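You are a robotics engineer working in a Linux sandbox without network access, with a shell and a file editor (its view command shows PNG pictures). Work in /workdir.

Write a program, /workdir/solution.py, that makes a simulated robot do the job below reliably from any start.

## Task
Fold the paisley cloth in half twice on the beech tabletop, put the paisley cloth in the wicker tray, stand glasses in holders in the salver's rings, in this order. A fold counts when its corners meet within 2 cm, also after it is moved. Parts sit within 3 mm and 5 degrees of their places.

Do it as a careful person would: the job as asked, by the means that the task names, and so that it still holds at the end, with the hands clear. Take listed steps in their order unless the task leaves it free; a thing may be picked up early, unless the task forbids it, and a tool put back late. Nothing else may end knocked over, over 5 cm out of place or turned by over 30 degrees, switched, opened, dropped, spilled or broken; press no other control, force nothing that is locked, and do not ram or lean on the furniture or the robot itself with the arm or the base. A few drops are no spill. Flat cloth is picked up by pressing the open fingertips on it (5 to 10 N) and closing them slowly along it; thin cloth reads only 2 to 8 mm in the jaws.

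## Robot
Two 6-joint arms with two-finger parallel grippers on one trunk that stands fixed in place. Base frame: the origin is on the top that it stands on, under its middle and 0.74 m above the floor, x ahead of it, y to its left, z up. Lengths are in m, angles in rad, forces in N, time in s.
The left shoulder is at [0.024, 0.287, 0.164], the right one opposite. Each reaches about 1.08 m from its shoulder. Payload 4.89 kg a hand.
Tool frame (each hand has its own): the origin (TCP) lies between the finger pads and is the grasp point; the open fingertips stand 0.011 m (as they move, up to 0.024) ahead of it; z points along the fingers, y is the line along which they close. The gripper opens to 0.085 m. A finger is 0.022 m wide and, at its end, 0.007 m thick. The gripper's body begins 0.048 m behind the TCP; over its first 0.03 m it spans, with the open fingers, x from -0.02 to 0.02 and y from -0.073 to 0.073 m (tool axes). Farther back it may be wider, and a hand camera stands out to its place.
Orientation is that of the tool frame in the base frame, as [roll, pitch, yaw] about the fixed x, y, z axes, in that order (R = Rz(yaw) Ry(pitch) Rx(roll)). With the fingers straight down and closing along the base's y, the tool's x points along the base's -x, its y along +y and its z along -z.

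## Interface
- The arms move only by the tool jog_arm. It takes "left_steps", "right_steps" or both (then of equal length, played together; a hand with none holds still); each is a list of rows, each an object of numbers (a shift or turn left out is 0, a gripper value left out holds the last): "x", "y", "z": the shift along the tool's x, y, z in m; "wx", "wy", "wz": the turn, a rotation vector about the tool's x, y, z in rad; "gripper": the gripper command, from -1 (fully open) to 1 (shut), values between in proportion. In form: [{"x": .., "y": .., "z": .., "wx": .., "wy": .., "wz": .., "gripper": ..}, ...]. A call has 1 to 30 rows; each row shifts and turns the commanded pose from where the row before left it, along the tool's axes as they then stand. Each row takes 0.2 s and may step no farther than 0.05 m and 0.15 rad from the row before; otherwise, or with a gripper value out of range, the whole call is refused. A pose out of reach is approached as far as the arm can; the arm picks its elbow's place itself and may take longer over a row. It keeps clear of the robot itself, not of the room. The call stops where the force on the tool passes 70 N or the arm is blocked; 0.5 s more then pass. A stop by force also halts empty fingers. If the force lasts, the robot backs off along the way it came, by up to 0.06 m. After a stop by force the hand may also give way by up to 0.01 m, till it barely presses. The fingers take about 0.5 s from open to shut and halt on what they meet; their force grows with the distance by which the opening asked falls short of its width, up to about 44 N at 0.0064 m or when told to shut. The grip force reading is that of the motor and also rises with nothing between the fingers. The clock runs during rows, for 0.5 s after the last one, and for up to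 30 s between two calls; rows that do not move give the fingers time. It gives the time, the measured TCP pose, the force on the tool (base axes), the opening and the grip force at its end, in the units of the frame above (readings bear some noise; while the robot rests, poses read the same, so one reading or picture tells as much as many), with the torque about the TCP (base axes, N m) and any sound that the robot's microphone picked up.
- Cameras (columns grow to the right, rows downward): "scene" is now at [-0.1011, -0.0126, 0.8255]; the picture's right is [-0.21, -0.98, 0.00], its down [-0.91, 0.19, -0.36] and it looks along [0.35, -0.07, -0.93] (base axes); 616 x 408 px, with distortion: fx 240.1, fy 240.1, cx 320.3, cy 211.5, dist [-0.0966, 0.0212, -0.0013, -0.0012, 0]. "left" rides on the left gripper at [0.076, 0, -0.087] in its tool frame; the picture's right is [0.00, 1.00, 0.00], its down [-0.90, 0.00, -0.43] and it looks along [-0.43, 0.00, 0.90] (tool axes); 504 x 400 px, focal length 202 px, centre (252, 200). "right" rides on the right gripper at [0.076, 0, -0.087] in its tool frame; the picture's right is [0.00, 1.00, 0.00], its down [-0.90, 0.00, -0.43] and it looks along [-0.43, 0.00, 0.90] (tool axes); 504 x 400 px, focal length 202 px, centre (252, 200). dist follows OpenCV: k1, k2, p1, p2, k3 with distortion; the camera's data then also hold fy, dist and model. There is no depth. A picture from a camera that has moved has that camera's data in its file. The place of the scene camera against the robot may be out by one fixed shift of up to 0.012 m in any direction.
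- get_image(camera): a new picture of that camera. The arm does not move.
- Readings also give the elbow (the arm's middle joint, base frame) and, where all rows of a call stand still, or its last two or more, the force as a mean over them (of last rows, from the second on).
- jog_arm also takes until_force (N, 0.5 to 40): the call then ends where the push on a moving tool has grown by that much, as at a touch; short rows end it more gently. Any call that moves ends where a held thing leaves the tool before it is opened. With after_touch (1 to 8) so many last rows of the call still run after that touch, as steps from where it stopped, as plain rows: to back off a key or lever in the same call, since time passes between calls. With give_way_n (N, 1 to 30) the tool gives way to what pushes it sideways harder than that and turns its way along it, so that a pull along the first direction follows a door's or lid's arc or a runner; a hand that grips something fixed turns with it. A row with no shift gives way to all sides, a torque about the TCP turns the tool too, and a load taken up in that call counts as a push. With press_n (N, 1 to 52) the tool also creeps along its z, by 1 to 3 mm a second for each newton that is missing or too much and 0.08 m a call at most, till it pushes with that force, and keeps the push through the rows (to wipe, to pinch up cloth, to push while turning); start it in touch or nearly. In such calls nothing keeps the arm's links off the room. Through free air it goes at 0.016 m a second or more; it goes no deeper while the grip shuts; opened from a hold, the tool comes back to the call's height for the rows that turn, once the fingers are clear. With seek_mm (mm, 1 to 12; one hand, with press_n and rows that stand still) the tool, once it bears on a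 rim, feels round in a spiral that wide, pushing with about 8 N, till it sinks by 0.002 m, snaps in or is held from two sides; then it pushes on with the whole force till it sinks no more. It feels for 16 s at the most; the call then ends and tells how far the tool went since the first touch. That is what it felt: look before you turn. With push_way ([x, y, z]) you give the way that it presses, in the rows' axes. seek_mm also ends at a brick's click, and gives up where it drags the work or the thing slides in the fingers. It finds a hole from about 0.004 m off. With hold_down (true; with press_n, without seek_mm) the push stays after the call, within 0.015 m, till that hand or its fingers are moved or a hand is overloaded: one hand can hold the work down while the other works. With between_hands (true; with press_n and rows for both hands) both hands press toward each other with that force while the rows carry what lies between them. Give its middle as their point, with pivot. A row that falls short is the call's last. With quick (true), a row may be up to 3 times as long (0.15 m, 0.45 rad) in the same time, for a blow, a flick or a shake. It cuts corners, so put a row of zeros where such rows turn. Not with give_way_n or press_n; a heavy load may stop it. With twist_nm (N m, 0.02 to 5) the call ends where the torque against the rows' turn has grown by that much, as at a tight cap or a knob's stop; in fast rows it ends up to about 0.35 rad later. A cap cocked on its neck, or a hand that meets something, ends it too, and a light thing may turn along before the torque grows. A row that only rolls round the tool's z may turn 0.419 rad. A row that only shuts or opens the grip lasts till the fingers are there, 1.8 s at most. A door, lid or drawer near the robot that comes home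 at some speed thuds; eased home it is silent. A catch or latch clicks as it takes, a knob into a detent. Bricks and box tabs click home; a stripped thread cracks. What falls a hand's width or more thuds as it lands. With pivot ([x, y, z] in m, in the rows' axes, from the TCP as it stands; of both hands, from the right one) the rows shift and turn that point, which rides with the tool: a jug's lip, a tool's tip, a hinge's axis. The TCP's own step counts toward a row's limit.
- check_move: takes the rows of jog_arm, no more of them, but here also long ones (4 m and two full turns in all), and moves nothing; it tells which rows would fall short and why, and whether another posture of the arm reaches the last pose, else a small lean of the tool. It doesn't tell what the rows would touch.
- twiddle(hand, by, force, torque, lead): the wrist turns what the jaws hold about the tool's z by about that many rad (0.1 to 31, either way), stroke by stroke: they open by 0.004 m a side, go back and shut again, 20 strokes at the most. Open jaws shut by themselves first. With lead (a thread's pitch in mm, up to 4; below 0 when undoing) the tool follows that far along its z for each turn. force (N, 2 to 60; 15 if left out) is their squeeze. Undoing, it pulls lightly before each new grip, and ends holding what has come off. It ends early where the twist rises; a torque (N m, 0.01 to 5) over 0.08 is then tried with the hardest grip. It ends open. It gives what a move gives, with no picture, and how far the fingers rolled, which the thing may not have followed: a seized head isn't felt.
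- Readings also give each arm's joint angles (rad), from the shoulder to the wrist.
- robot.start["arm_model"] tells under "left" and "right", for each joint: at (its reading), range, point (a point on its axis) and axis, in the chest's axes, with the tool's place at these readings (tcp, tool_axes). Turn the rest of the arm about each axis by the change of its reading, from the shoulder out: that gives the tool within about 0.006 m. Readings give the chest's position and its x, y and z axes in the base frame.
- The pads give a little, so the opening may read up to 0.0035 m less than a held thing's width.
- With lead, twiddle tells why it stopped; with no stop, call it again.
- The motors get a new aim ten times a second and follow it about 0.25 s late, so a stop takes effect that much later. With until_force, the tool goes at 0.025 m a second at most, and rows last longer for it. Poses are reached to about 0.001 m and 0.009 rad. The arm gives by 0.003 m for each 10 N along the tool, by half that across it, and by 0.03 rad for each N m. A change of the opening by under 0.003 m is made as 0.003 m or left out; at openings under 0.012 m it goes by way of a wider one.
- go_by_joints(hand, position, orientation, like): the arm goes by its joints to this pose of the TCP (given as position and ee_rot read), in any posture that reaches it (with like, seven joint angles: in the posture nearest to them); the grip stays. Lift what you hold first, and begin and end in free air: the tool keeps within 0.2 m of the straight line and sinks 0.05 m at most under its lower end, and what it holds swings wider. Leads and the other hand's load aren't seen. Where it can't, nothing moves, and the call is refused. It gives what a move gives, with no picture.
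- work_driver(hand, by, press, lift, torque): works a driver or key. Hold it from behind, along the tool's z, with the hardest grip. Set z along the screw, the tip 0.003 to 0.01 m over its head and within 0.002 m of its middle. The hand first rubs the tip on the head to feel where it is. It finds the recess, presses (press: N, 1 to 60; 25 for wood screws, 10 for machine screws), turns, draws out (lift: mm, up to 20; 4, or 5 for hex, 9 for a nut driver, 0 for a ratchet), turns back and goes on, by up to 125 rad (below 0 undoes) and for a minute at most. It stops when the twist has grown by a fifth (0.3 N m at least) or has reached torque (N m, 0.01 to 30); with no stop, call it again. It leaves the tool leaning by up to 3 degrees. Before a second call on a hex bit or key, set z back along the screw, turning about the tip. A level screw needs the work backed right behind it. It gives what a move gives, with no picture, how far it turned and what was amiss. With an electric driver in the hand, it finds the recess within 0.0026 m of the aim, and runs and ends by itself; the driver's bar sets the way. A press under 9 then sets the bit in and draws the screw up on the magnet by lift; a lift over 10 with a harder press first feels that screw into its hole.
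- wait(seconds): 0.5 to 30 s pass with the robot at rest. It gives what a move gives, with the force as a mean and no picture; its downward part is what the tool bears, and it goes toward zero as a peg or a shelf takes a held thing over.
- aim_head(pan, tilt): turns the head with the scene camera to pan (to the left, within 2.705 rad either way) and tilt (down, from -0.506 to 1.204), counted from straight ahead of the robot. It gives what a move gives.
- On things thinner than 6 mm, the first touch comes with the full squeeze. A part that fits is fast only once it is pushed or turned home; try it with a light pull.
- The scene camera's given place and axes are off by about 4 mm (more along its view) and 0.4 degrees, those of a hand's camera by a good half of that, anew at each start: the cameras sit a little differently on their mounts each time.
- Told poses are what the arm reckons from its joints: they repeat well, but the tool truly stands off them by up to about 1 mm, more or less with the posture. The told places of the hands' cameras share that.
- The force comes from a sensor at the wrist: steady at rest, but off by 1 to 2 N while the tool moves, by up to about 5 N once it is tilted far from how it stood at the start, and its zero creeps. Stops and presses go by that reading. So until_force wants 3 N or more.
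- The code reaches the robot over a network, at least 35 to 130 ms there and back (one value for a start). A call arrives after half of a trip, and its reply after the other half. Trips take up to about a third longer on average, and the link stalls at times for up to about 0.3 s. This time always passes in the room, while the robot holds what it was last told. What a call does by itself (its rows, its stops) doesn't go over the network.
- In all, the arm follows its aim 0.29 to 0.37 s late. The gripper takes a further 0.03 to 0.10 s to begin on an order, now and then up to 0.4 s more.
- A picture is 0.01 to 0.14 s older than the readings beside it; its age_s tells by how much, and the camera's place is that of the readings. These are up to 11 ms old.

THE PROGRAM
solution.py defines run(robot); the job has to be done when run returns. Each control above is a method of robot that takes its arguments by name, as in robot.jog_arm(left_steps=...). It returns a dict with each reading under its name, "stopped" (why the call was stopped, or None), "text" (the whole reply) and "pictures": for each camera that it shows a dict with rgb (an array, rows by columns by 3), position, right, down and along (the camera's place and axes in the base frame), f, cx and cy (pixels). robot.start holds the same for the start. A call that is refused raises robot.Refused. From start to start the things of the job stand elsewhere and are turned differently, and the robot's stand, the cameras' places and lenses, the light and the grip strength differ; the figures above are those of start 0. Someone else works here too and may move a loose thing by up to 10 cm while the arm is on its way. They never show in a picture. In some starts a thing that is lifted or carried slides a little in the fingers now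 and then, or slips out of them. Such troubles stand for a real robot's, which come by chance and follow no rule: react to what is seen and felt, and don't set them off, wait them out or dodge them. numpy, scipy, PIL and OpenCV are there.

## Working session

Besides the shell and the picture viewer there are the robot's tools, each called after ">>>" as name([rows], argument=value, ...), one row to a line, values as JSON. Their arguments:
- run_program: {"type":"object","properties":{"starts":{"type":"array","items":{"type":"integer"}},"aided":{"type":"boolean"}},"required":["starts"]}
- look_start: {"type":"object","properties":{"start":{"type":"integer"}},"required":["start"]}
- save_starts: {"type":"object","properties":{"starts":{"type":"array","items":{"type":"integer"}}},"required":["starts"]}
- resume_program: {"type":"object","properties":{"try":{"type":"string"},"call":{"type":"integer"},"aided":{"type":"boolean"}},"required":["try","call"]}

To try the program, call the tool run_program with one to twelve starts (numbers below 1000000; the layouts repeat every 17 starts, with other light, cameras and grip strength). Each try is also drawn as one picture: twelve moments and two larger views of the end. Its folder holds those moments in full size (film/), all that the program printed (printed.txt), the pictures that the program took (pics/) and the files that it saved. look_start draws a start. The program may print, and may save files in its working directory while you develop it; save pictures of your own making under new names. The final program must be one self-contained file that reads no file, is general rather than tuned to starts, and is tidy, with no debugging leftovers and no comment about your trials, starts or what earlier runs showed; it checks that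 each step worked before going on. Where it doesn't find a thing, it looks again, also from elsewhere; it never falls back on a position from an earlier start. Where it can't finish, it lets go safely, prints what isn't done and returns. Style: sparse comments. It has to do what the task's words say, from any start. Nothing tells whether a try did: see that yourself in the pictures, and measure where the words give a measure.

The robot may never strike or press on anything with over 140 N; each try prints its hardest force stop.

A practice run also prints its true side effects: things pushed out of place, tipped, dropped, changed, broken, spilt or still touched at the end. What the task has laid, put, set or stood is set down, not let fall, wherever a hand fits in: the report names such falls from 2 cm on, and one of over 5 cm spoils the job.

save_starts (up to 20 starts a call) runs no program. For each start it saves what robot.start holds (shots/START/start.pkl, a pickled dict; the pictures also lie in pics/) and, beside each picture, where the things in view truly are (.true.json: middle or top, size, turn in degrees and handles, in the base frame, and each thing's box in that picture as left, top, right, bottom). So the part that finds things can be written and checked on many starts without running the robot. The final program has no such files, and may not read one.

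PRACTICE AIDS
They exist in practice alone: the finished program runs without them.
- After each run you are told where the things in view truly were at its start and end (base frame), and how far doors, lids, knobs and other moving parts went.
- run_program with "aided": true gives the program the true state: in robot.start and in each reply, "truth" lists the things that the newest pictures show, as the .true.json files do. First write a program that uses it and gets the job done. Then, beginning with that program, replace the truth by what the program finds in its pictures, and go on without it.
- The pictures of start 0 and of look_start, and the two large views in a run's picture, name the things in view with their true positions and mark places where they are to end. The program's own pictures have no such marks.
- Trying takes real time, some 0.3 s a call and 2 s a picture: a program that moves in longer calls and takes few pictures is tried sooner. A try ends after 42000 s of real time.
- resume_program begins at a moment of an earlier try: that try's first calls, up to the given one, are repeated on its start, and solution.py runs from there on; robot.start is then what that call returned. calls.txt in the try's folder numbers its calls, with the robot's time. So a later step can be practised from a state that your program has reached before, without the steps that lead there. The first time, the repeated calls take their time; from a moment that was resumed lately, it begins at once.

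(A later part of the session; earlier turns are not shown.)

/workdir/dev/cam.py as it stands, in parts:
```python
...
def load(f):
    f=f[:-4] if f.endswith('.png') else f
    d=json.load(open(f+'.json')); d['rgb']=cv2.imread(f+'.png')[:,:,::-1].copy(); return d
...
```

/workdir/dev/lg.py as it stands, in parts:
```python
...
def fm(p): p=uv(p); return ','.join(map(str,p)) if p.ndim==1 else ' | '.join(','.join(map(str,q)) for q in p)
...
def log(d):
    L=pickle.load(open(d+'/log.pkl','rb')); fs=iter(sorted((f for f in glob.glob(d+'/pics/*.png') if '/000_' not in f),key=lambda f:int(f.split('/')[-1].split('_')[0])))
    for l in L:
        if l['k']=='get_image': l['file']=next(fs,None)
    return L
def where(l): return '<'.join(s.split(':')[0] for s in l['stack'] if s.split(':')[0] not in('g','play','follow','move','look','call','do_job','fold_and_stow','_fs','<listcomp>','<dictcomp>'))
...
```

View /tmp/m.png

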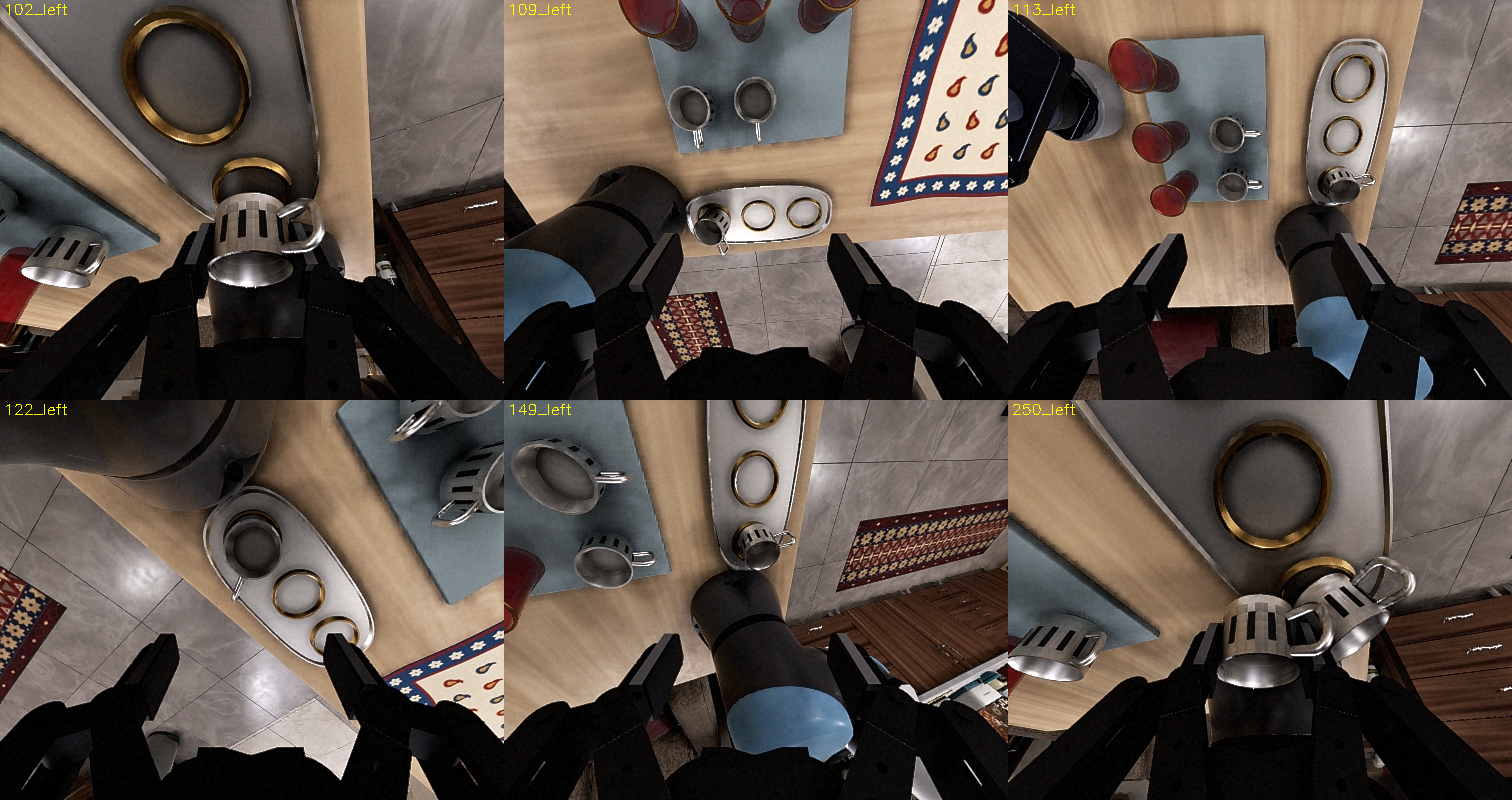

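```bash
cd /workdir/dev; python3 - <<'E'
from lg import *
L=log('runs/020_start13'); st={}
C=[l for l in L if l['k']=='check_move'][-48:]
for l in C[::12]: print(l['text'][:170])
J=[l for l in L if l['k']=='jog_arm']
for l in J[-7:-3]: print(l['n'],where(l),fm(l['right_position']),l['right_ee_rot'],l['right_joint angles'])
s=pickle.load(open('shots/0/start.pkl','rb'))
for h in ('left','right'):
    print(h,{k:np.round(np.array(v),3).tolist() for k,v in s['arm_model'][h].items() if k in('point','range','tcp')})
E
grep -n "def true_cups" -A16 cam.py
```

```text
right hand would fall short: row 1 (row 1: the arm would meet the other arm; short by 0.037 m and 0.0 rad; another posture of the arm reaches the last pose)
right hand would fall short: row 1 (row 1: the arm would meet the other arm; short by 0.037 m and 0.0 rad; another posture of the arm reaches the last pose)
right hand would fall short: row 1 (row 1: the arm would meet the other arm; short by 0.037 m and 0.0 rad; another posture of the arm reaches the last pose)
right hand would fall short: row 1, 2 (row 1: the arm would meet the other arm; short by 0.037 m and 0.0 rad; another posture of the arm reaches the last pose)
103 carry<second_fold 425,-216,161 [3.062, 0.003, -2.355] [0.742, 0.503, 0.0, 1.417, 1.92, 1.491, -0.047]
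105 carry<second_fold 427,-89,39 [-2.658, -0.003, -2.353] [1.1, 0.833, 0.0, 1.216, 1.887, 2.028, 0.347]
106 second_fold 427,-39,99 [-2.66, -0.003, -2.351] [1.161, 0.831, 0.0, 1.047, 1.686, 2.018, 0.414]
155 grip<let_go 427,-39,99 [-2.658, -0.003, -2.353] [1.161, 0.831, 0.0, 1.047, 1.686, 2.018, 0.414]
left {'range': [[-2.967, 2.967], [-1.658, 1.955], [0.0, 0.0], [0.035, 2.862], [-1.152, 4.765], [-2.967, 2.967], [-3.054, 3.054]], 'point': [[0.06, 0.42, 0.0], [0.024, 0.287, 0.0], [0.024, 0.287, 0.0], [0.1, 0.402, 0.423], [0.478, 0.298, 0.414], [0.444, 0.176, 0.414], [0.541, 0.15, 0.314]], 'tcp': [0.541, 0.15, 0.172]}
right {'range': [[-2.967, 2.967], [-1.658, 1.955], [0.0, 0.0], [0.035, 2.862], [-1.152, 4.765], [-2.967, 2.967], [-3.054, 3.054]], 'point': [[0.06, -0.42, 0.0], [0.079, -0.283, 0.0], [0.079, -0.283, 0.0], [0.16, -0.427, 0.413], [0.545, -0.48, 0.363], [0.563, -0.354, 0.363], [0.662, -0.368, 0.263]], 'tcp': [0.662, -0.368, 0.121]}
23:def true_cups(truth):
24-    out=[]
25-    for t in truth:
26-        c=np.array(t.get('centre',[0,0,0]),float)
27-        if t['name']=='silver glass holder':
28-            a=np.radians(t['yaw']); c=c+0.0125*np.array([-np.sin(a),np.cos(a),0]); out.append(('holder',c+[0,0,0.021],t))
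29-        if t['name']=='ruby glass': out.append(('glass',c+[0,0,0.039],t))
30-    return out
31-def circ(c,r,n=60):
32-    t=np.linspace(0,2*np.pi,n,endpoint=False); return np.asarray(c)+r*np.c_[np.cos(t),np.sin(t),0*t]
33-def zoom(d,c,half,sc,curves=()):
34-    p=proj(d,c); M=np.array([[sc,0,(half-p[0])*sc+sc/2-0.5],[0,sc,(half-p[1])*sc+sc/2-0.5]])
35-    im=cv2.warpAffine(d['rgb'],M,(int(2*half*sc),int(2*half*sc)),flags=cv2.INTER_CUBIC)
36-    for P in curves:
37-        for q in (proj(d,P)-p+half)*sc: cv2.circle(im,(int(q[0]),int(q[1])),1,(0,255,0),-1)
38-    return im
39-def sheet(ims,cols,out='dev/m.png'):
```

```bash
cd /workdir; wc -l dev/p*.py; cat dev/build.sh; cat dev/p0_head.py; cat dev/p1_see.py
```

```text
  118 dev/p0_head.py
  441 dev/p1_see.py
  207 dev/p2_rig.py
  331 dev/p3_cloth.py
  363 dev/p4_glass.py
   30 dev/p5_run.py
 1490 total
#!/bin/bash
# build.sh [final | extra files]
cd /workdir; cat dev/p0_head.py dev/p1_see.py dev/p2_rig.py dev/p3_cloth.py dev/p4_glass.py dev/p5_run.py > dev/full.py
if [ "$1" = final ]; then cp dev/full.py solution.py; else cat dev/full.py "$@" dev/wrap.py > solution.py; fi
python3 -c "import solution" && python3 -m pyflakes dev/full.py 2>/dev/null; wc -l solution.py
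"""Fold the cloth twice, lay it in the tray, then stand the glasses in holders in the salver's rings."""
import re
from contextlib import suppress
from dataclasses import dataclass, replace
from functools import cached_property

import cv2
import numpy as np
from scipy.spatial.transform import Rotation

X, Y, Z = np.eye(3)
SIDE = {'left': 1, 'right': -1}

CLOTH = (0.30, 0.40)
BORDER = 0.038
TRAY = (0.222, 0.272, 0.035)
RINGS, RING_PITCH = 3, 0.075
RING_FLOOR, RING_WALL = 0.004, 0.007
HOLDER_FLOOR = 0.008
RIM = 0.0226
HEIGHT = {'holder': 0.041, 'glass': 0.077}
PROFILE = {'holder': [0.0226] * 6, 'glass': [0.0228, 0.0211, 0.0197, 0.0189, 0.0188, 0.0188]}
HANDLE = np.array([(26, -3), (30, -2), (34, -1), (38, -2), (42, -3), (45, -7), (46, -12), (45, -17), (42, -22),
                   (38, -26), (33, -28)]) / 1000

WIDE_OPEN = 0.085
CAMERA = np.array([0.076, 0, -0.087])
WRIST_OFFSET, BASE_RADIUS = 0.134, 0.076
TRAVEL_HEIGHT = 0.15
WORK_MIDDLE = np.array([0.4, 0, 0])
PARK_BEARING = {'left': np.radians(110), 'right': np.radians(-143)}

CLOTH_HELD = 0.0013
PRESS, DRAG_PRESS, PIN_PRESS = 7, 5, 4
PINCH_OPEN, PINCH_DEPTH, PINCH_SIDE = 0.046, 0.015, 0.02
PLEAT, CLAMP_SHORT = 0.032, 0.004
PINCH_TILT, CLAMP_TILT = np.radians([-5, 70])
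OVERHANG = 0.022
STOW_INSET = 0.06
LAY_DOWN = [(0.12, 0.245, 50), (0.12, 0.2, 50), (0.05, 0.135, 45), (-0.02, 0.07, 36), (-0.07, 0.02, 28)]
FOLD_GOOD, FOLD_BAD = 0.011, 0.028
GRASP_OPEN = 0.064
CUP_SEEN, CUP_SURE = 0.5, 0.72
LEAN_GAIN = {'holder': 0.17, 'glass': 0.32}


class Trouble(Exception):
    """A step did not work."""


# ---------------------------------------------------------------- geometry

def unit(v):
    v = np.asarray(v, float)
    return v / np.maximum(np.linalg.norm(v, axis=-1, keepdims=True), 1e-12)


def flat(p):
    return np.asarray(p, float) * [1, 1, 0]


def apart(p, q):
    return np.linalg.norm(flat(np.subtract(p, q)), axis=-1)


def heading(v):
    return np.arctan2(v[1], v[0])


def wrap(angle):
    return (angle + np.pi) % (2 * np.pi) - np.pi


def toward(angle):
    return np.stack([np.cos(angle), np.sin(angle), np.zeros_like(angle)], -1)


def turn(axis, angle):
    return Rotation.from_rotvec(unit(axis) * angle).as_matrix()


def swing(a, b):
    """The shortest rotation that takes direction a to direction b."""
    return Rotation.align_vectors([b], [a])[0].as_matrix()


def down(yaw, lean=0.0):
    """Fingers down with the camera toward yaw; the wrist leans that way by lean."""
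    x = toward(yaw)
    return np.column_stack([x, np.cross(x, Z), -Z]) @ turn(Y, -lean)


def grid(*ranges):
    return np.stack(np.meshgrid(*ranges, indexing='ij'), -1).reshape(-1, len(ranges))


def span(middle, reach, step):
    return middle + np.arange(-reach, reach + step / 2, step)


def ground(middle, reach, step, z=0.0):
    """A square of points at one height, laid out as a plan with x along its rows."""
    x, y = np.meshgrid(span(middle[0], reach, step), span(middle[1], reach, step))
    return np.dstack([x, y, np.full_like(x, z)])


def extreme(points, direction):
    along = points @ unit(direction)
    return points[along > along.max() - 0.0015].mean(0)


def chain(points):
    return np.stack([points[..., :-1, :], points[..., 1:, :]], -2)


def circle(radius, count):
    return radius * toward(np.linspace(0, 2 * np.pi, count + 1))


# ---------------------------------------------------------------- pictures

class View:
    """A picture in which points of the room can be looked up."""

    def __init__(self, picture, shift=(0, 0, 0), hand=None):
        self.picture = picture
        self.axes = np.array([picture[k] for k in ('right', 'down', 'along')], float)
        self.origin = np.array(picture['position']) + np.asarray(shift) @ self.axes
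        self.rgb = np.asarray(picture['rgb'], np.float32)
        self.clear = self.past_fingers(*hand) if hand else np.ones(self.rgb.shape[:2], np.float32)

    def past_fingers(self, tcp, axes, opening):
        p = self.picture
        row, col = np.indices(self.rgb.shape[:2]) + 0.5
        rays = np.dstack([(col - p['cx']) / p['f'], (row - p['cy']) / p['f'], np.ones_like(col)]) @ self.axes @ axes
        eye = (np.array(p['position']) - tcp) @ axes
        hidden = np.zeros(col.shape, bool)
        for face in (0.013, 0.0, -0.013):
            hit = eye + rays * ((face - eye[0]) / np.minimum(rays[..., :1], -1e-6))
            off, depth = abs(hit[..., 1]) - opening / 2, hit[..., 2]
            finger = (off > -0.003 - 0.6 * np.maximum(-0.025 - depth, 0)) & (off < 0.018 + 1.3 * np.maximum(-0.015 - depth, 0))
            hidden |= finger & (depth < fingertip(opening) + 0.004) | (depth < -0.042)
        return np.float32(~hidden)

    def pixels(self, points):
        p = self.picture
        q = (points - self.origin) @ self.axes.T
        depth = np.maximum(q[..., 2], 1e-3)
        x, y = np.clip(q[..., 0] / depth, -2, 2), np.clip(q[..., 1] / depth, -2, 2)
        if 'dist' in p:
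            k1, k2, p1, p2, k3 = p['dist']
            r = x * x + y * y
            g = 1 + r * (k1 + r * (k2 + r * k3))
            x, y = x * g + 2 * p1 * x * y + p2 * (r + 2 * x * x), y * g + p1 * (r + 2 * y * y) + 2 * p2 * x * y
        return np.stack([p['cx'] + p['f'] * x, p['cy'] + p.get('fy', p['f']) * y], -1).astype(np.float32) - 0.5

    def at(self, image, points):
        return cv2.remap(image, self.pixels(points), None, cv2.INTER_LINEAR)

    @cached_property
    def edges(self):
        return np.dstack([edge_field(self.rgb) * self.clear[..., None], self.clear])

    @cached_property
    def grey(self):
        return cv2.GaussianBlur(np.log(self.rgb + 25).mean(2), None, 1.0)

    @cached_property
    def ruby(self):
        r, g, b = cv2.split(cv2.GaussianBlur(np.log(self.rgb + 8), None, 1.0))
        return np.clip((r + b - 2 * g - 0.05) / 0.15, 0, 1) * np.clip((r - b) / 0.1, 0, 1) * self.clear

    @cached_property
    def sheen(self):
        """Channels in which silver and gold stand out."""
        r, g, b = cv2.split(cv2.GaussianBlur(np.log(self.rgb + 20), None, 0.6))
        return {'holder': b, 'glass': 1.5 * (g - b)}

    @cached_property
    def dyed(self):
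        """The blue and the red of the cloth's border."""
        r, g, b = cv2.split(cv2.GaussianBlur(np.log(self.rgb + 8), None, 0.5))
        return np.clip(np.maximum((b - g - 0.1) / 0.25, (r - g - 0.45) / 0.4), 0, 1) * self.clear

    def across(self, image, strokes):
        """An image's values on each stroke and just to either side of it."""
        ends = self.pixels(strokes)
        middle, run = ends.mean(-2), unit(ends[..., 1, :] - ends[..., 0, :])
        reach = np.maximum(1.8, 0.0025 * self.picture['f'] / np.linalg.norm(strokes[:, :1, 0] - self.origin, axis=-1))
        side = np.float32(run[..., ::-1] * [1, -1] * reach[..., None])
        return [cv2.remap(image, middle + k * side, None, cv2.INTER_LINEAR) for k in (0, 1, -1)]

    def agreement(self, strokes):
        """How well an edge runs along each stroke, and whether that stroke is in sight."""
        ends = self.pixels(strokes)
        dx, dy = np.moveaxis(ends[..., 1, :] - ends[..., 0, :], -1, 0)
        cos, sin, seen = np.moveaxis(cv2.remap(self.edges, ends.mean(-2), None, cv2.INTER_LINEAR), -1, 0)
        return (cos * (dx * dx - dy * dy) + 2 * sin * dx * dy) / (dx * dx + dy * dy + 1e-9), seen


def edge_field(rgb):
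    """Edge direction as a doubled angle, fading out with contrast."""
    smooth = cv2.GaussianBlur(np.log(rgb + 25), None, 0.7)
    gx, gy = (cv2.Sobel(smooth, -1, *order, scale=1 / 8) for order in ((1, 0), (0, 1)))
    tensor = np.dstack([(gy * gy - gx * gx).mean(2), -2 * (gx * gy).mean(2), (gx * gx + gy * gy).mean(2)])
    tensor = cv2.GaussianBlur(tensor, None, 0.8)
    strength = tensor[..., 2:] + 1e-9
    return tensor[..., :2] / (strength + 0.04 * np.sqrt(strength))


def fingertip(opening):
    return np.interp(opening, [0, 0.02, 0.04, 0.06, 0.085], [0.0245, 0.0242, 0.0228, 0.019, 0.011])


def in_parts(score, poses):
    return np.concatenate([score(part) for part in np.array_split(poses, len(poses) // 4000 + 1)])


def match(views, model, poses):
    """How far the views confirm a model's outline, for each pose: 0 is chance, 1 a perfect drawing."""
    total = sight = 0
    for view in views:
        agree, shown = view.agreement(model(poses, view.origin))
        total, sight = total + (agree - 0.15 * shown).mean(1), sight + shown.mean(1)
    return total / np.maximum(sight, 0.75)


def refine(score, pose, spread, rounds=14):
    """Cross-entropy search for the best pose near a guess."""
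    noise = np.random.default_rng(0).normal(size=(rounds, 240, len(pose)))
    pose, spread = np.array(pose, float), np.array(spread, float)
    shape = np.eye(len(pose))
    for step in noise:
        offsets = step @ np.linalg.cholesky(shape).T
        best = offsets[np.argsort(-score(pose + offsets * spread))[:24]]
        pose = pose + best.mean(0) * spread
        shape = 0.3 * shape + 0.7 * best.T @ best / len(best)
    return pose, float(score(pose[None])[0])


def peaks(poses, scores, count, spacing):
    found = []
    for _ in range(count):
        k = np.argmax(scores)
        found.append(poses[k])
        scores = np.where(apart(poses[:, :3], poses[k, :3]) < spacing, -9, scores)
    return found


def rigid(strokes):
    """Model of a thing that stands level; its pose is x, y, z, yaw."""
    def model(poses, eye):
        x = toward(poses[:, 3])
        axes = np.stack([x, np.cross(Z, x), np.broadcast_to(Z, x.shape)], 1)
        placed = strokes.reshape(-1, 3) @ axes + poses[:, None, :3]
        return placed.reshape(len(poses), -1, 2, 3)
    return model


def search(views, outline, middle, reach, count=5):
    """Likely poses of a level thing with this outline, from plans of the table."""
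    step = 0.004
    half = int(np.linalg.norm(outline, axis=-1).max() / step) + 1
    plan = ground(middle, reach + half * step, step, outline[..., 2].mean())
    shown = [cv2.erode(view.at(view.clear, plan), np.ones((5, 5))) for view in views]
    field = sum(edge_field(view.at(view.rgb, plan)) * seen[..., None] for view, seen in zip(views, shown))
    field = field / np.maximum(sum(shown), 1)[..., None]
    yaws, scores = np.radians(np.arange(0, 180, 2)), []
    for yaw in yaws:
        strokes = outline @ turn(Z, yaw).T
        angle = 2 * heading((strokes[:, 1] - strokes[:, 0]).T)
        col, row = np.round(strokes.mean(1)[:, :2] / step).astype(int).T + half
        kernel = np.zeros((2 * half + 1, 2 * half + 1, 2), np.float32)
        np.add.at(kernel, (row, col), toward(angle)[:, :2])
        scores.append(sum(cv2.filter2D(field[..., k], -1, kernel[..., k]) for k in (0, 1))[half:-half, half:-half])
    poses = np.c_[flat(plan[half:-half, half:-half]).reshape(-1, 3), yaws[np.argmax(scores, 0).ravel()]]
    return peaks(poses, np.max(scores, 0).ravel(), count, 0.05)


def oval(a, b, power, count):
    ray = toward(np.linspace(0, 2 * np.pi, count + 1))
    return ray * [a, b, 0] / (abs(ray) ** power).sum(1, keepdims=True) ** (1 / power)


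def frame(length, width, z, gap=0.01):
    """Strokes along the sides of a rectangle, short of its corners."""
    sides = []
    for along, across, half, offset in ((X, Y, length / 2, width / 2), (Y, X, width / 2, length / 2)):
        run = np.linspace(gap - half, half - gap, int(half / 0.005))[:, None] * along + z * Z
        sides += [chain(run + offset * across), chain(run - offset * across)]
    return np.concatenate(sides)


def ring_row(radius, z, count):
    return np.concatenate([chain(circle(radius, count) + [k * RING_PITCH, 0, z]) for k in (-1, 0, 1)])


CLOTH_OUTLINE = np.concatenate([frame(*CLOTH, 0), frame(CLOTH[0] - 2 * BORDER, CLOTH[1] - 2 * BORDER, 0)])
TRAY_OUTLINE = frame(*TRAY, 0.018)
TRAY_RIM = frame(TRAY[0] + 0.004, TRAY[1] + 0.004, TRAY[2], 0.02)
SALVER_EDGE = chain(oval(0.119, 0.0524, 3.0, 36) + 0.008 * Z)
SALVER_OUTLINE = np.concatenate([ring_row(0.027, 0.008, 16), SALVER_EDGE])
RING_MIDDLES, RING_SPOKES, SALVER_RIM = rigid(ring_row(0, 0, 24)), rigid(ring_row(1, 0, 24)), rigid(SALVER_EDGE)


def salver_model(poses, eye):
    """A ring shows the foot of its wall on one side and the top on the other."""
    middle = RING_MIDDLES(poses, eye)
    spoke = RING_SPOKES(poses, eye) - middle
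    near = ((eye - middle) * spoke).sum(-1, keepdims=True).mean(-2, keepdims=True) > 0.026
    outer = middle + 0.0286 * spoke + np.where(near, RING_FLOOR, 0.0113) * Z
    inner = middle + 0.0242 * spoke + np.where(near, 0.008, RING_FLOOR) * Z
    return np.concatenate([outer, inner, SALVER_RIM(poses, eye)], 1)


def cloth_score(views, poses):
    return match(views, rigid(CLOTH_OUTLINE), poses)


def salver_score(views, poses):
    return match(views, salver_model, poses)


def tray_score(views, poses):
    """Both edges of the rim, and a rim that is lighter than the wall inside it."""
    rim, wall = (rigid(TRAY_RIM * scale)(poses, None).mean(2) for scale in (1, [0.947, 0.957, 1]))
    lighter = sight = 0
    for view in views:
        shown = view.at(view.clear, rim) * view.at(view.clear, wall)
        lighter = lighter + (shown * np.tanh((view.at(view.grey, rim) - view.at(view.grey, wall)) / 0.12)).mean(1)
        sight = sight + shown.mean(1)
    edges = np.r_[TRAY_OUTLINE, frame(TRAY[0] + 0.009, TRAY[1] + 0.009, TRAY[2] - 0.002, 0.022)]
    return (match(views, rigid(edges), poses) + lighter / np.maximum(sight, 0.75)) / 2


@dataclass
class Level:
    """A thing that lies level: how it is searched for and scored, and from what height it is best seen."""
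    name: str
    outline: np.ndarray
    score: callable
    least: float
    height: float

    def fit(self, views, pose, spread=0.004):
        return refine(lambda poses: self.score(views, poses), pose, [spread, spread, 0, 8 * spread], 10)

    def near(self, views, rough):
        """Its pose within a hand's breadth of a rough one, or None."""
        fits = [self.fit(views, pose) for pose in [rough, *search(views, self.outline, rough, 0.12, 2)]]
        pose, score = max(fits, key=lambda fit: fit[1])
        return pose if score > self.least else None


THE_CLOTH = Level('cloth', CLOTH_OUTLINE, cloth_score, 0.3, 0.34)
THE_TRAY = Level('tray', TRAY_OUTLINE, tray_score, 0.39, 0.36)
THE_SALVER = Level('salver', SALVER_OUTLINE, salver_score, 0.23, 0.28)


def cup_outline(kind, poses, eye):
    """Rim and silhouette of a cup posed by the middle of its rim and its axis, and how much wall shows."""
    top, axis = poses[:, None, :3], unit(poses[:, None, 3:6])
    sight = eye - top
    sight = sight - axis * (sight * axis).sum(-1, keepdims=True)
    distance = np.linalg.norm(sight, axis=-1, keepdims=True) + 1e-9
    x = sight / distance
    y = np.cross(axis, x)
    graze = np.arccos(np.minimum(RIM / distance, 1))

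    def around(depth, radius, angle):
        return chain(top - depth * axis + radius * (np.cos(angle) * x + np.sin(angle) * y))
    depth, radius = np.linspace(0.004, HEIGHT[kind], 6)[:, None], np.array(PROFILE[kind])[:, None]
    wall = [around(depth, radius, graze), around(depth[-1], radius[-1], graze * np.linspace(1, -1, 7)[:, None]),
            around(depth[::-1], radius[::-1], -graze)]
    rim = around(0, radius[0], np.linspace(0, 2 * np.pi, 25)[:, None])
    return rim, np.concatenate(wall, 1), np.clip(distance[:, 0, 0] / RIM - 1.2, 0, 1)


@dataclass
class Cup:
    kind: str
    top: np.ndarray
    axis: np.ndarray
    score: float
    views: list
    handle: np.ndarray = None

    @property
    def foot(self):
        return self.top - HEIGHT[self.kind] * self.axis

    @property
    def middle(self):
        return (self.top + self.foot) / 2

    @property
    def tilt(self):
        return np.degrees(np.arccos(np.clip(self.axis[2], -1, 1)))


def cup_score(views, kind, poses):
    """Evidence for a cup: a thin shining rim, the edges of its wall, and ruby inside only if it is a glass."""
    total = sight = 0
    body = poses[:, None, :3] - unit(poses[:, None, 3:6]) * np.linspace(0.1, 0.5, 4)[:, None] * HEIGHT[kind]
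    for view in views:
        rim, wall, sideways = cup_outline(kind, poses, view.origin)
        agree, shown = view.agreement(rim)
        here, one, other = view.across(view.sheen[kind], rim)
        rise = np.stack([here - one, here - other])
        score = (0.2 * agree + shown * (rise / (abs(rise) + 0.12)).mean(0)).mean(1)
        score += 0.25 * sideways * (view.agreement(wall)[0].mean(1) - 0.15)
        ruby = view.at(view.ruby, body).mean(1)
        if kind == 'glass':
            _, one, other = view.across(view.ruby, wall)
            score += 0.4 * sideways * (abs((one - other).mean(1)) - 0.2)
            ruby = view.at(view.clear, body).mean(1) - ruby
        total, sight = total + score - 0.4 * ruby, sight + shown.mean(1)
    return total / np.maximum(sight, 0.75)


def resting_score(views, kind, poses):
    """A cup that is not held has its lowest point near the table."""
    rise = poses[:, 5]
    slant = np.sqrt(np.maximum(1 - rise ** 2, 0))
    lowest = poses[:, 2] - np.maximum(HEIGHT[kind] * rise + PROFILE[kind][-1] * slant, RIM * slant)
    highest = np.where(rise > 0.99, RING_FLOOR + HOLDER_FLOOR, 0.004)
    return cup_score(views, kind, poses) - 30 * np.maximum(np.maximum(-lowest, lowest - highest) - 0.001, 0)


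def fit_cup(views, kind, top, axis, rock=0.0):
    sides = np.linalg.svd(axis[None])[2][1:]

    def poses(x):
        return np.c_[x[:, :3], unit(axis + x[:, 3:] @ sides)]
    best, score = refine(lambda x: resting_score(views, kind, poses(x)), np.r_[top, 0, 0], [0.003] * 3 + [rock] * 2)
    return Cup(kind, best[:3], poses(best[None])[0, 3:], score, views)


def fit_any_way(views, kind, top, axis):
    """A cup counts as leaning only where that explains the pictures much better."""
    straight = fit_cup(views, kind, top, axis)
    rocked = fit_cup(views, kind, straight.top, axis, 0.18)
    return rocked if axis[2] < 0.99 or rocked.score > straight.score + LEAN_GAIN[kind] else straight


def find_cups(views, kind, middle, reach, lying=False, count=7):
    """Candidates for cups of one kind that stand, or lie, within reach of a point."""
    places = ground(middle, reach, 0.004, RIM) if lying else ground(middle, reach, 0.003, HEIGHT[kind] + 0.006)
    if lying and kind == 'glass':
        places = places[np.max([view.at(view.ruby, places) for view in views], 0) > 0.7]
    axes = toward(np.radians(np.arange(0, 360, 12))) if lying else Z[None]
    places, axes = np.broadcast_arrays(places.reshape(-1, 1, 3), axes)
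    poses = np.dstack([places + lying * axes * HEIGHT[kind] / 2, axes]).reshape(-1, 6)
    if not len(poses):
        return []
    scores = in_parts(lambda part: cup_score(views, kind, part), poses)
    return [fit_any_way(views, kind, pose[:3], pose[3:]) for pose in peaks(poses, scores, count, 0.02)]


def distinct(cups):
    kept = []
    for cup in sorted(cups, key=lambda c: -c.score):
        alike = sum(other.kind == cup.kind for other in kept)
        if cup.score > CUP_SEEN and alike < RINGS and all(apart(cup.middle, other.middle) > 0.035 for other in kept):
            kept.append(cup)
    return kept


def handle_line(cup, sides):
    return cup.top + HANDLE[:, :1] * sides[..., None, :] + HANDLE[:, 1:] * cup.axis


def find_handle(cup):
    sides = toward(np.radians(np.arange(0, 360, 3))) @ swing(Z, cup.axis).T
    strokes, score = chain(handle_line(cup, sides)), 0
    for view in cup.views:
        agree, shown = view.agreement(strokes)
        here, one, other = view.across(view.grey, strokes)
        ridge = abs(2 * here - one - other) - abs(one - other)
        score = score + (agree + shown * np.tanh(ridge / 0.2)).mean(1)
    return sides[np.argmax(score)]


def fit_held(view, cup, axes):
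    """Where a cup sits between the jaws; it can only have slid and rocked in their plane."""
    def poses(x):
        axis = np.cos(x[:, 3:]) * cup.axis + np.sin(x[:, 3:]) * np.cross(axes[:, 1], cup.axis)
        return np.c_[cup.top + x[:, :3] @ axes.T, axis]

    def score(x):
        return cup_score([view], cup.kind, poses(x)) - np.linalg.norm(x * [2, 10, 2, 0.2], axis=1)
    trials = grid(span(0, 0.016, 0.002), [0], span(0.006, 0.016, 0.002), span(0, 0.6, 0.1))
    best, found = refine(score, trials[np.argmax(score(trials))], [0.0015, 0.001, 0.0015, 0.06])
    top, axis = np.split(poses(best[None])[0], 2)
    return replace(cup, top=top, axis=axis, score=found)


def camera_shift(views, middle):
    """The camera's offset on its mount that makes several views of a flat pattern agree."""
    plan = ground(middle, 0.1, 0.004, 0.001)
    plan = plan[cv2.erode(np.min([view.at(view.clear, plan) for view in views], 0), np.ones((7, 7))) > 0.99]

    def score(shifts):
        seen = np.array([view.at(view.grey, plan - (shifts @ view.axes)[:, None]) for view in views])
        return (unit(seen - seen.mean(-1, keepdims=True)).mean(0) ** 2).sum(-1)
    return refine(score, np.zeros(3), [0.003] * 3)


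def table_edge(views, start, outward):
    """A point of the strongest straight edge beyond start, its outward normal and its contrast."""
    def score(lines):
        normal = toward(heading(outward) + lines[:, 1:])
        points = start + lines[:, :1, None] * normal + span(0, 0.17, 0.01)[:, None] * np.cross(Z, normal)
        contrast = 0
        for gap in (0.001, 0.003):
            sides, steps = [points + k * normal for k in (-gap, gap)], []
            for view in views:
                inside, outside = (np.log(view.at(view.rgb, side) + 25) for side in sides)
                bare = np.min([view.at(view.clear, side) - view.at(view.dyed, side) for side in sides], 0)
                steps.append((bare * np.tanh(np.linalg.norm(inside - outside, axis=-1))).mean(1))
            contrast = contrast + np.min(steps, 0) / 2
        return contrast
    lines = grid(span(0.1, 0.12, 0.002), span(0, 0.35, 0.0125))
    (offset, angle), contrast = refine(score, lines[np.argmax(score(lines))], [0.001, 0.01], 6)
    normal = toward(heading(outward) + angle)
    return start + offset * normal, normal, contrast


def dyed_plan(view, middle, reach):
    plan = ground(middle, reach, 0.001, 0.003)
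    dyed = cv2.morphologyEx(np.uint8(view.at(view.dyed, plan) > 0.5), cv2.MORPH_CLOSE, np.ones((3, 3)))
    return plan, cv2.morphologyEx(dyed, cv2.MORPH_OPEN, np.ones((3, 3)))


def border_corner(view, guess, direction):
    """Follows a corner of the cloth's border that the fingers may partly hide."""
    plan, dyed = dyed_plan(view, guess, 0.04)
    if not dyed.any():
        return guess
    labels = cv2.connectedComponents(dyed)[1]
    nearest = np.argmin(apart(plan, guess - 0.008 * unit(direction)) + (dyed == 0))
    return flat(extreme(plan[labels == labels.flat[nearest]], direction))


def cloth_print(view, middle, reach):
    """Points of the cloth's starred border, and of the cream field of its top layer."""
    plan, dyed = dyed_plan(view, middle, reach)
    contours, tree = cv2.findContours(dyed, cv2.RETR_CCOMP, cv2.CHAIN_APPROX_NONE)
    stars = [parent for contour, (*_, parent) in zip(contours, tree[0] if contours else [])
             if parent >= 0 and 60 < cv2.contourArea(contour) < 350]
    bands = [contours[k] for k in set(stars) if stars.count(k) > 1]
    if not bands:
        raise Trouble('the cloth is not where it was')
    border = np.concatenate(bands)
    inside = cv2.fillConvexPoly(np.zeros_like(dyed), cv2.convexHull(border), 1) & (1 - dyed)
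    inside = cv2.morphologyEx(inside & (view.at(view.clear, plan) > 0.99), cv2.MORPH_OPEN, np.ones((3, 3)))
    _, labels, stats, _ = cv2.connectedComponentsWithStats(inside, connectivity=4)
    field = plan[labels == 1 + np.argmax(stats[1:, cv2.CC_STAT_AREA])]
    return flat(plan[border[:, 0, 1], border[:, 0, 0]]), flat(field)
```

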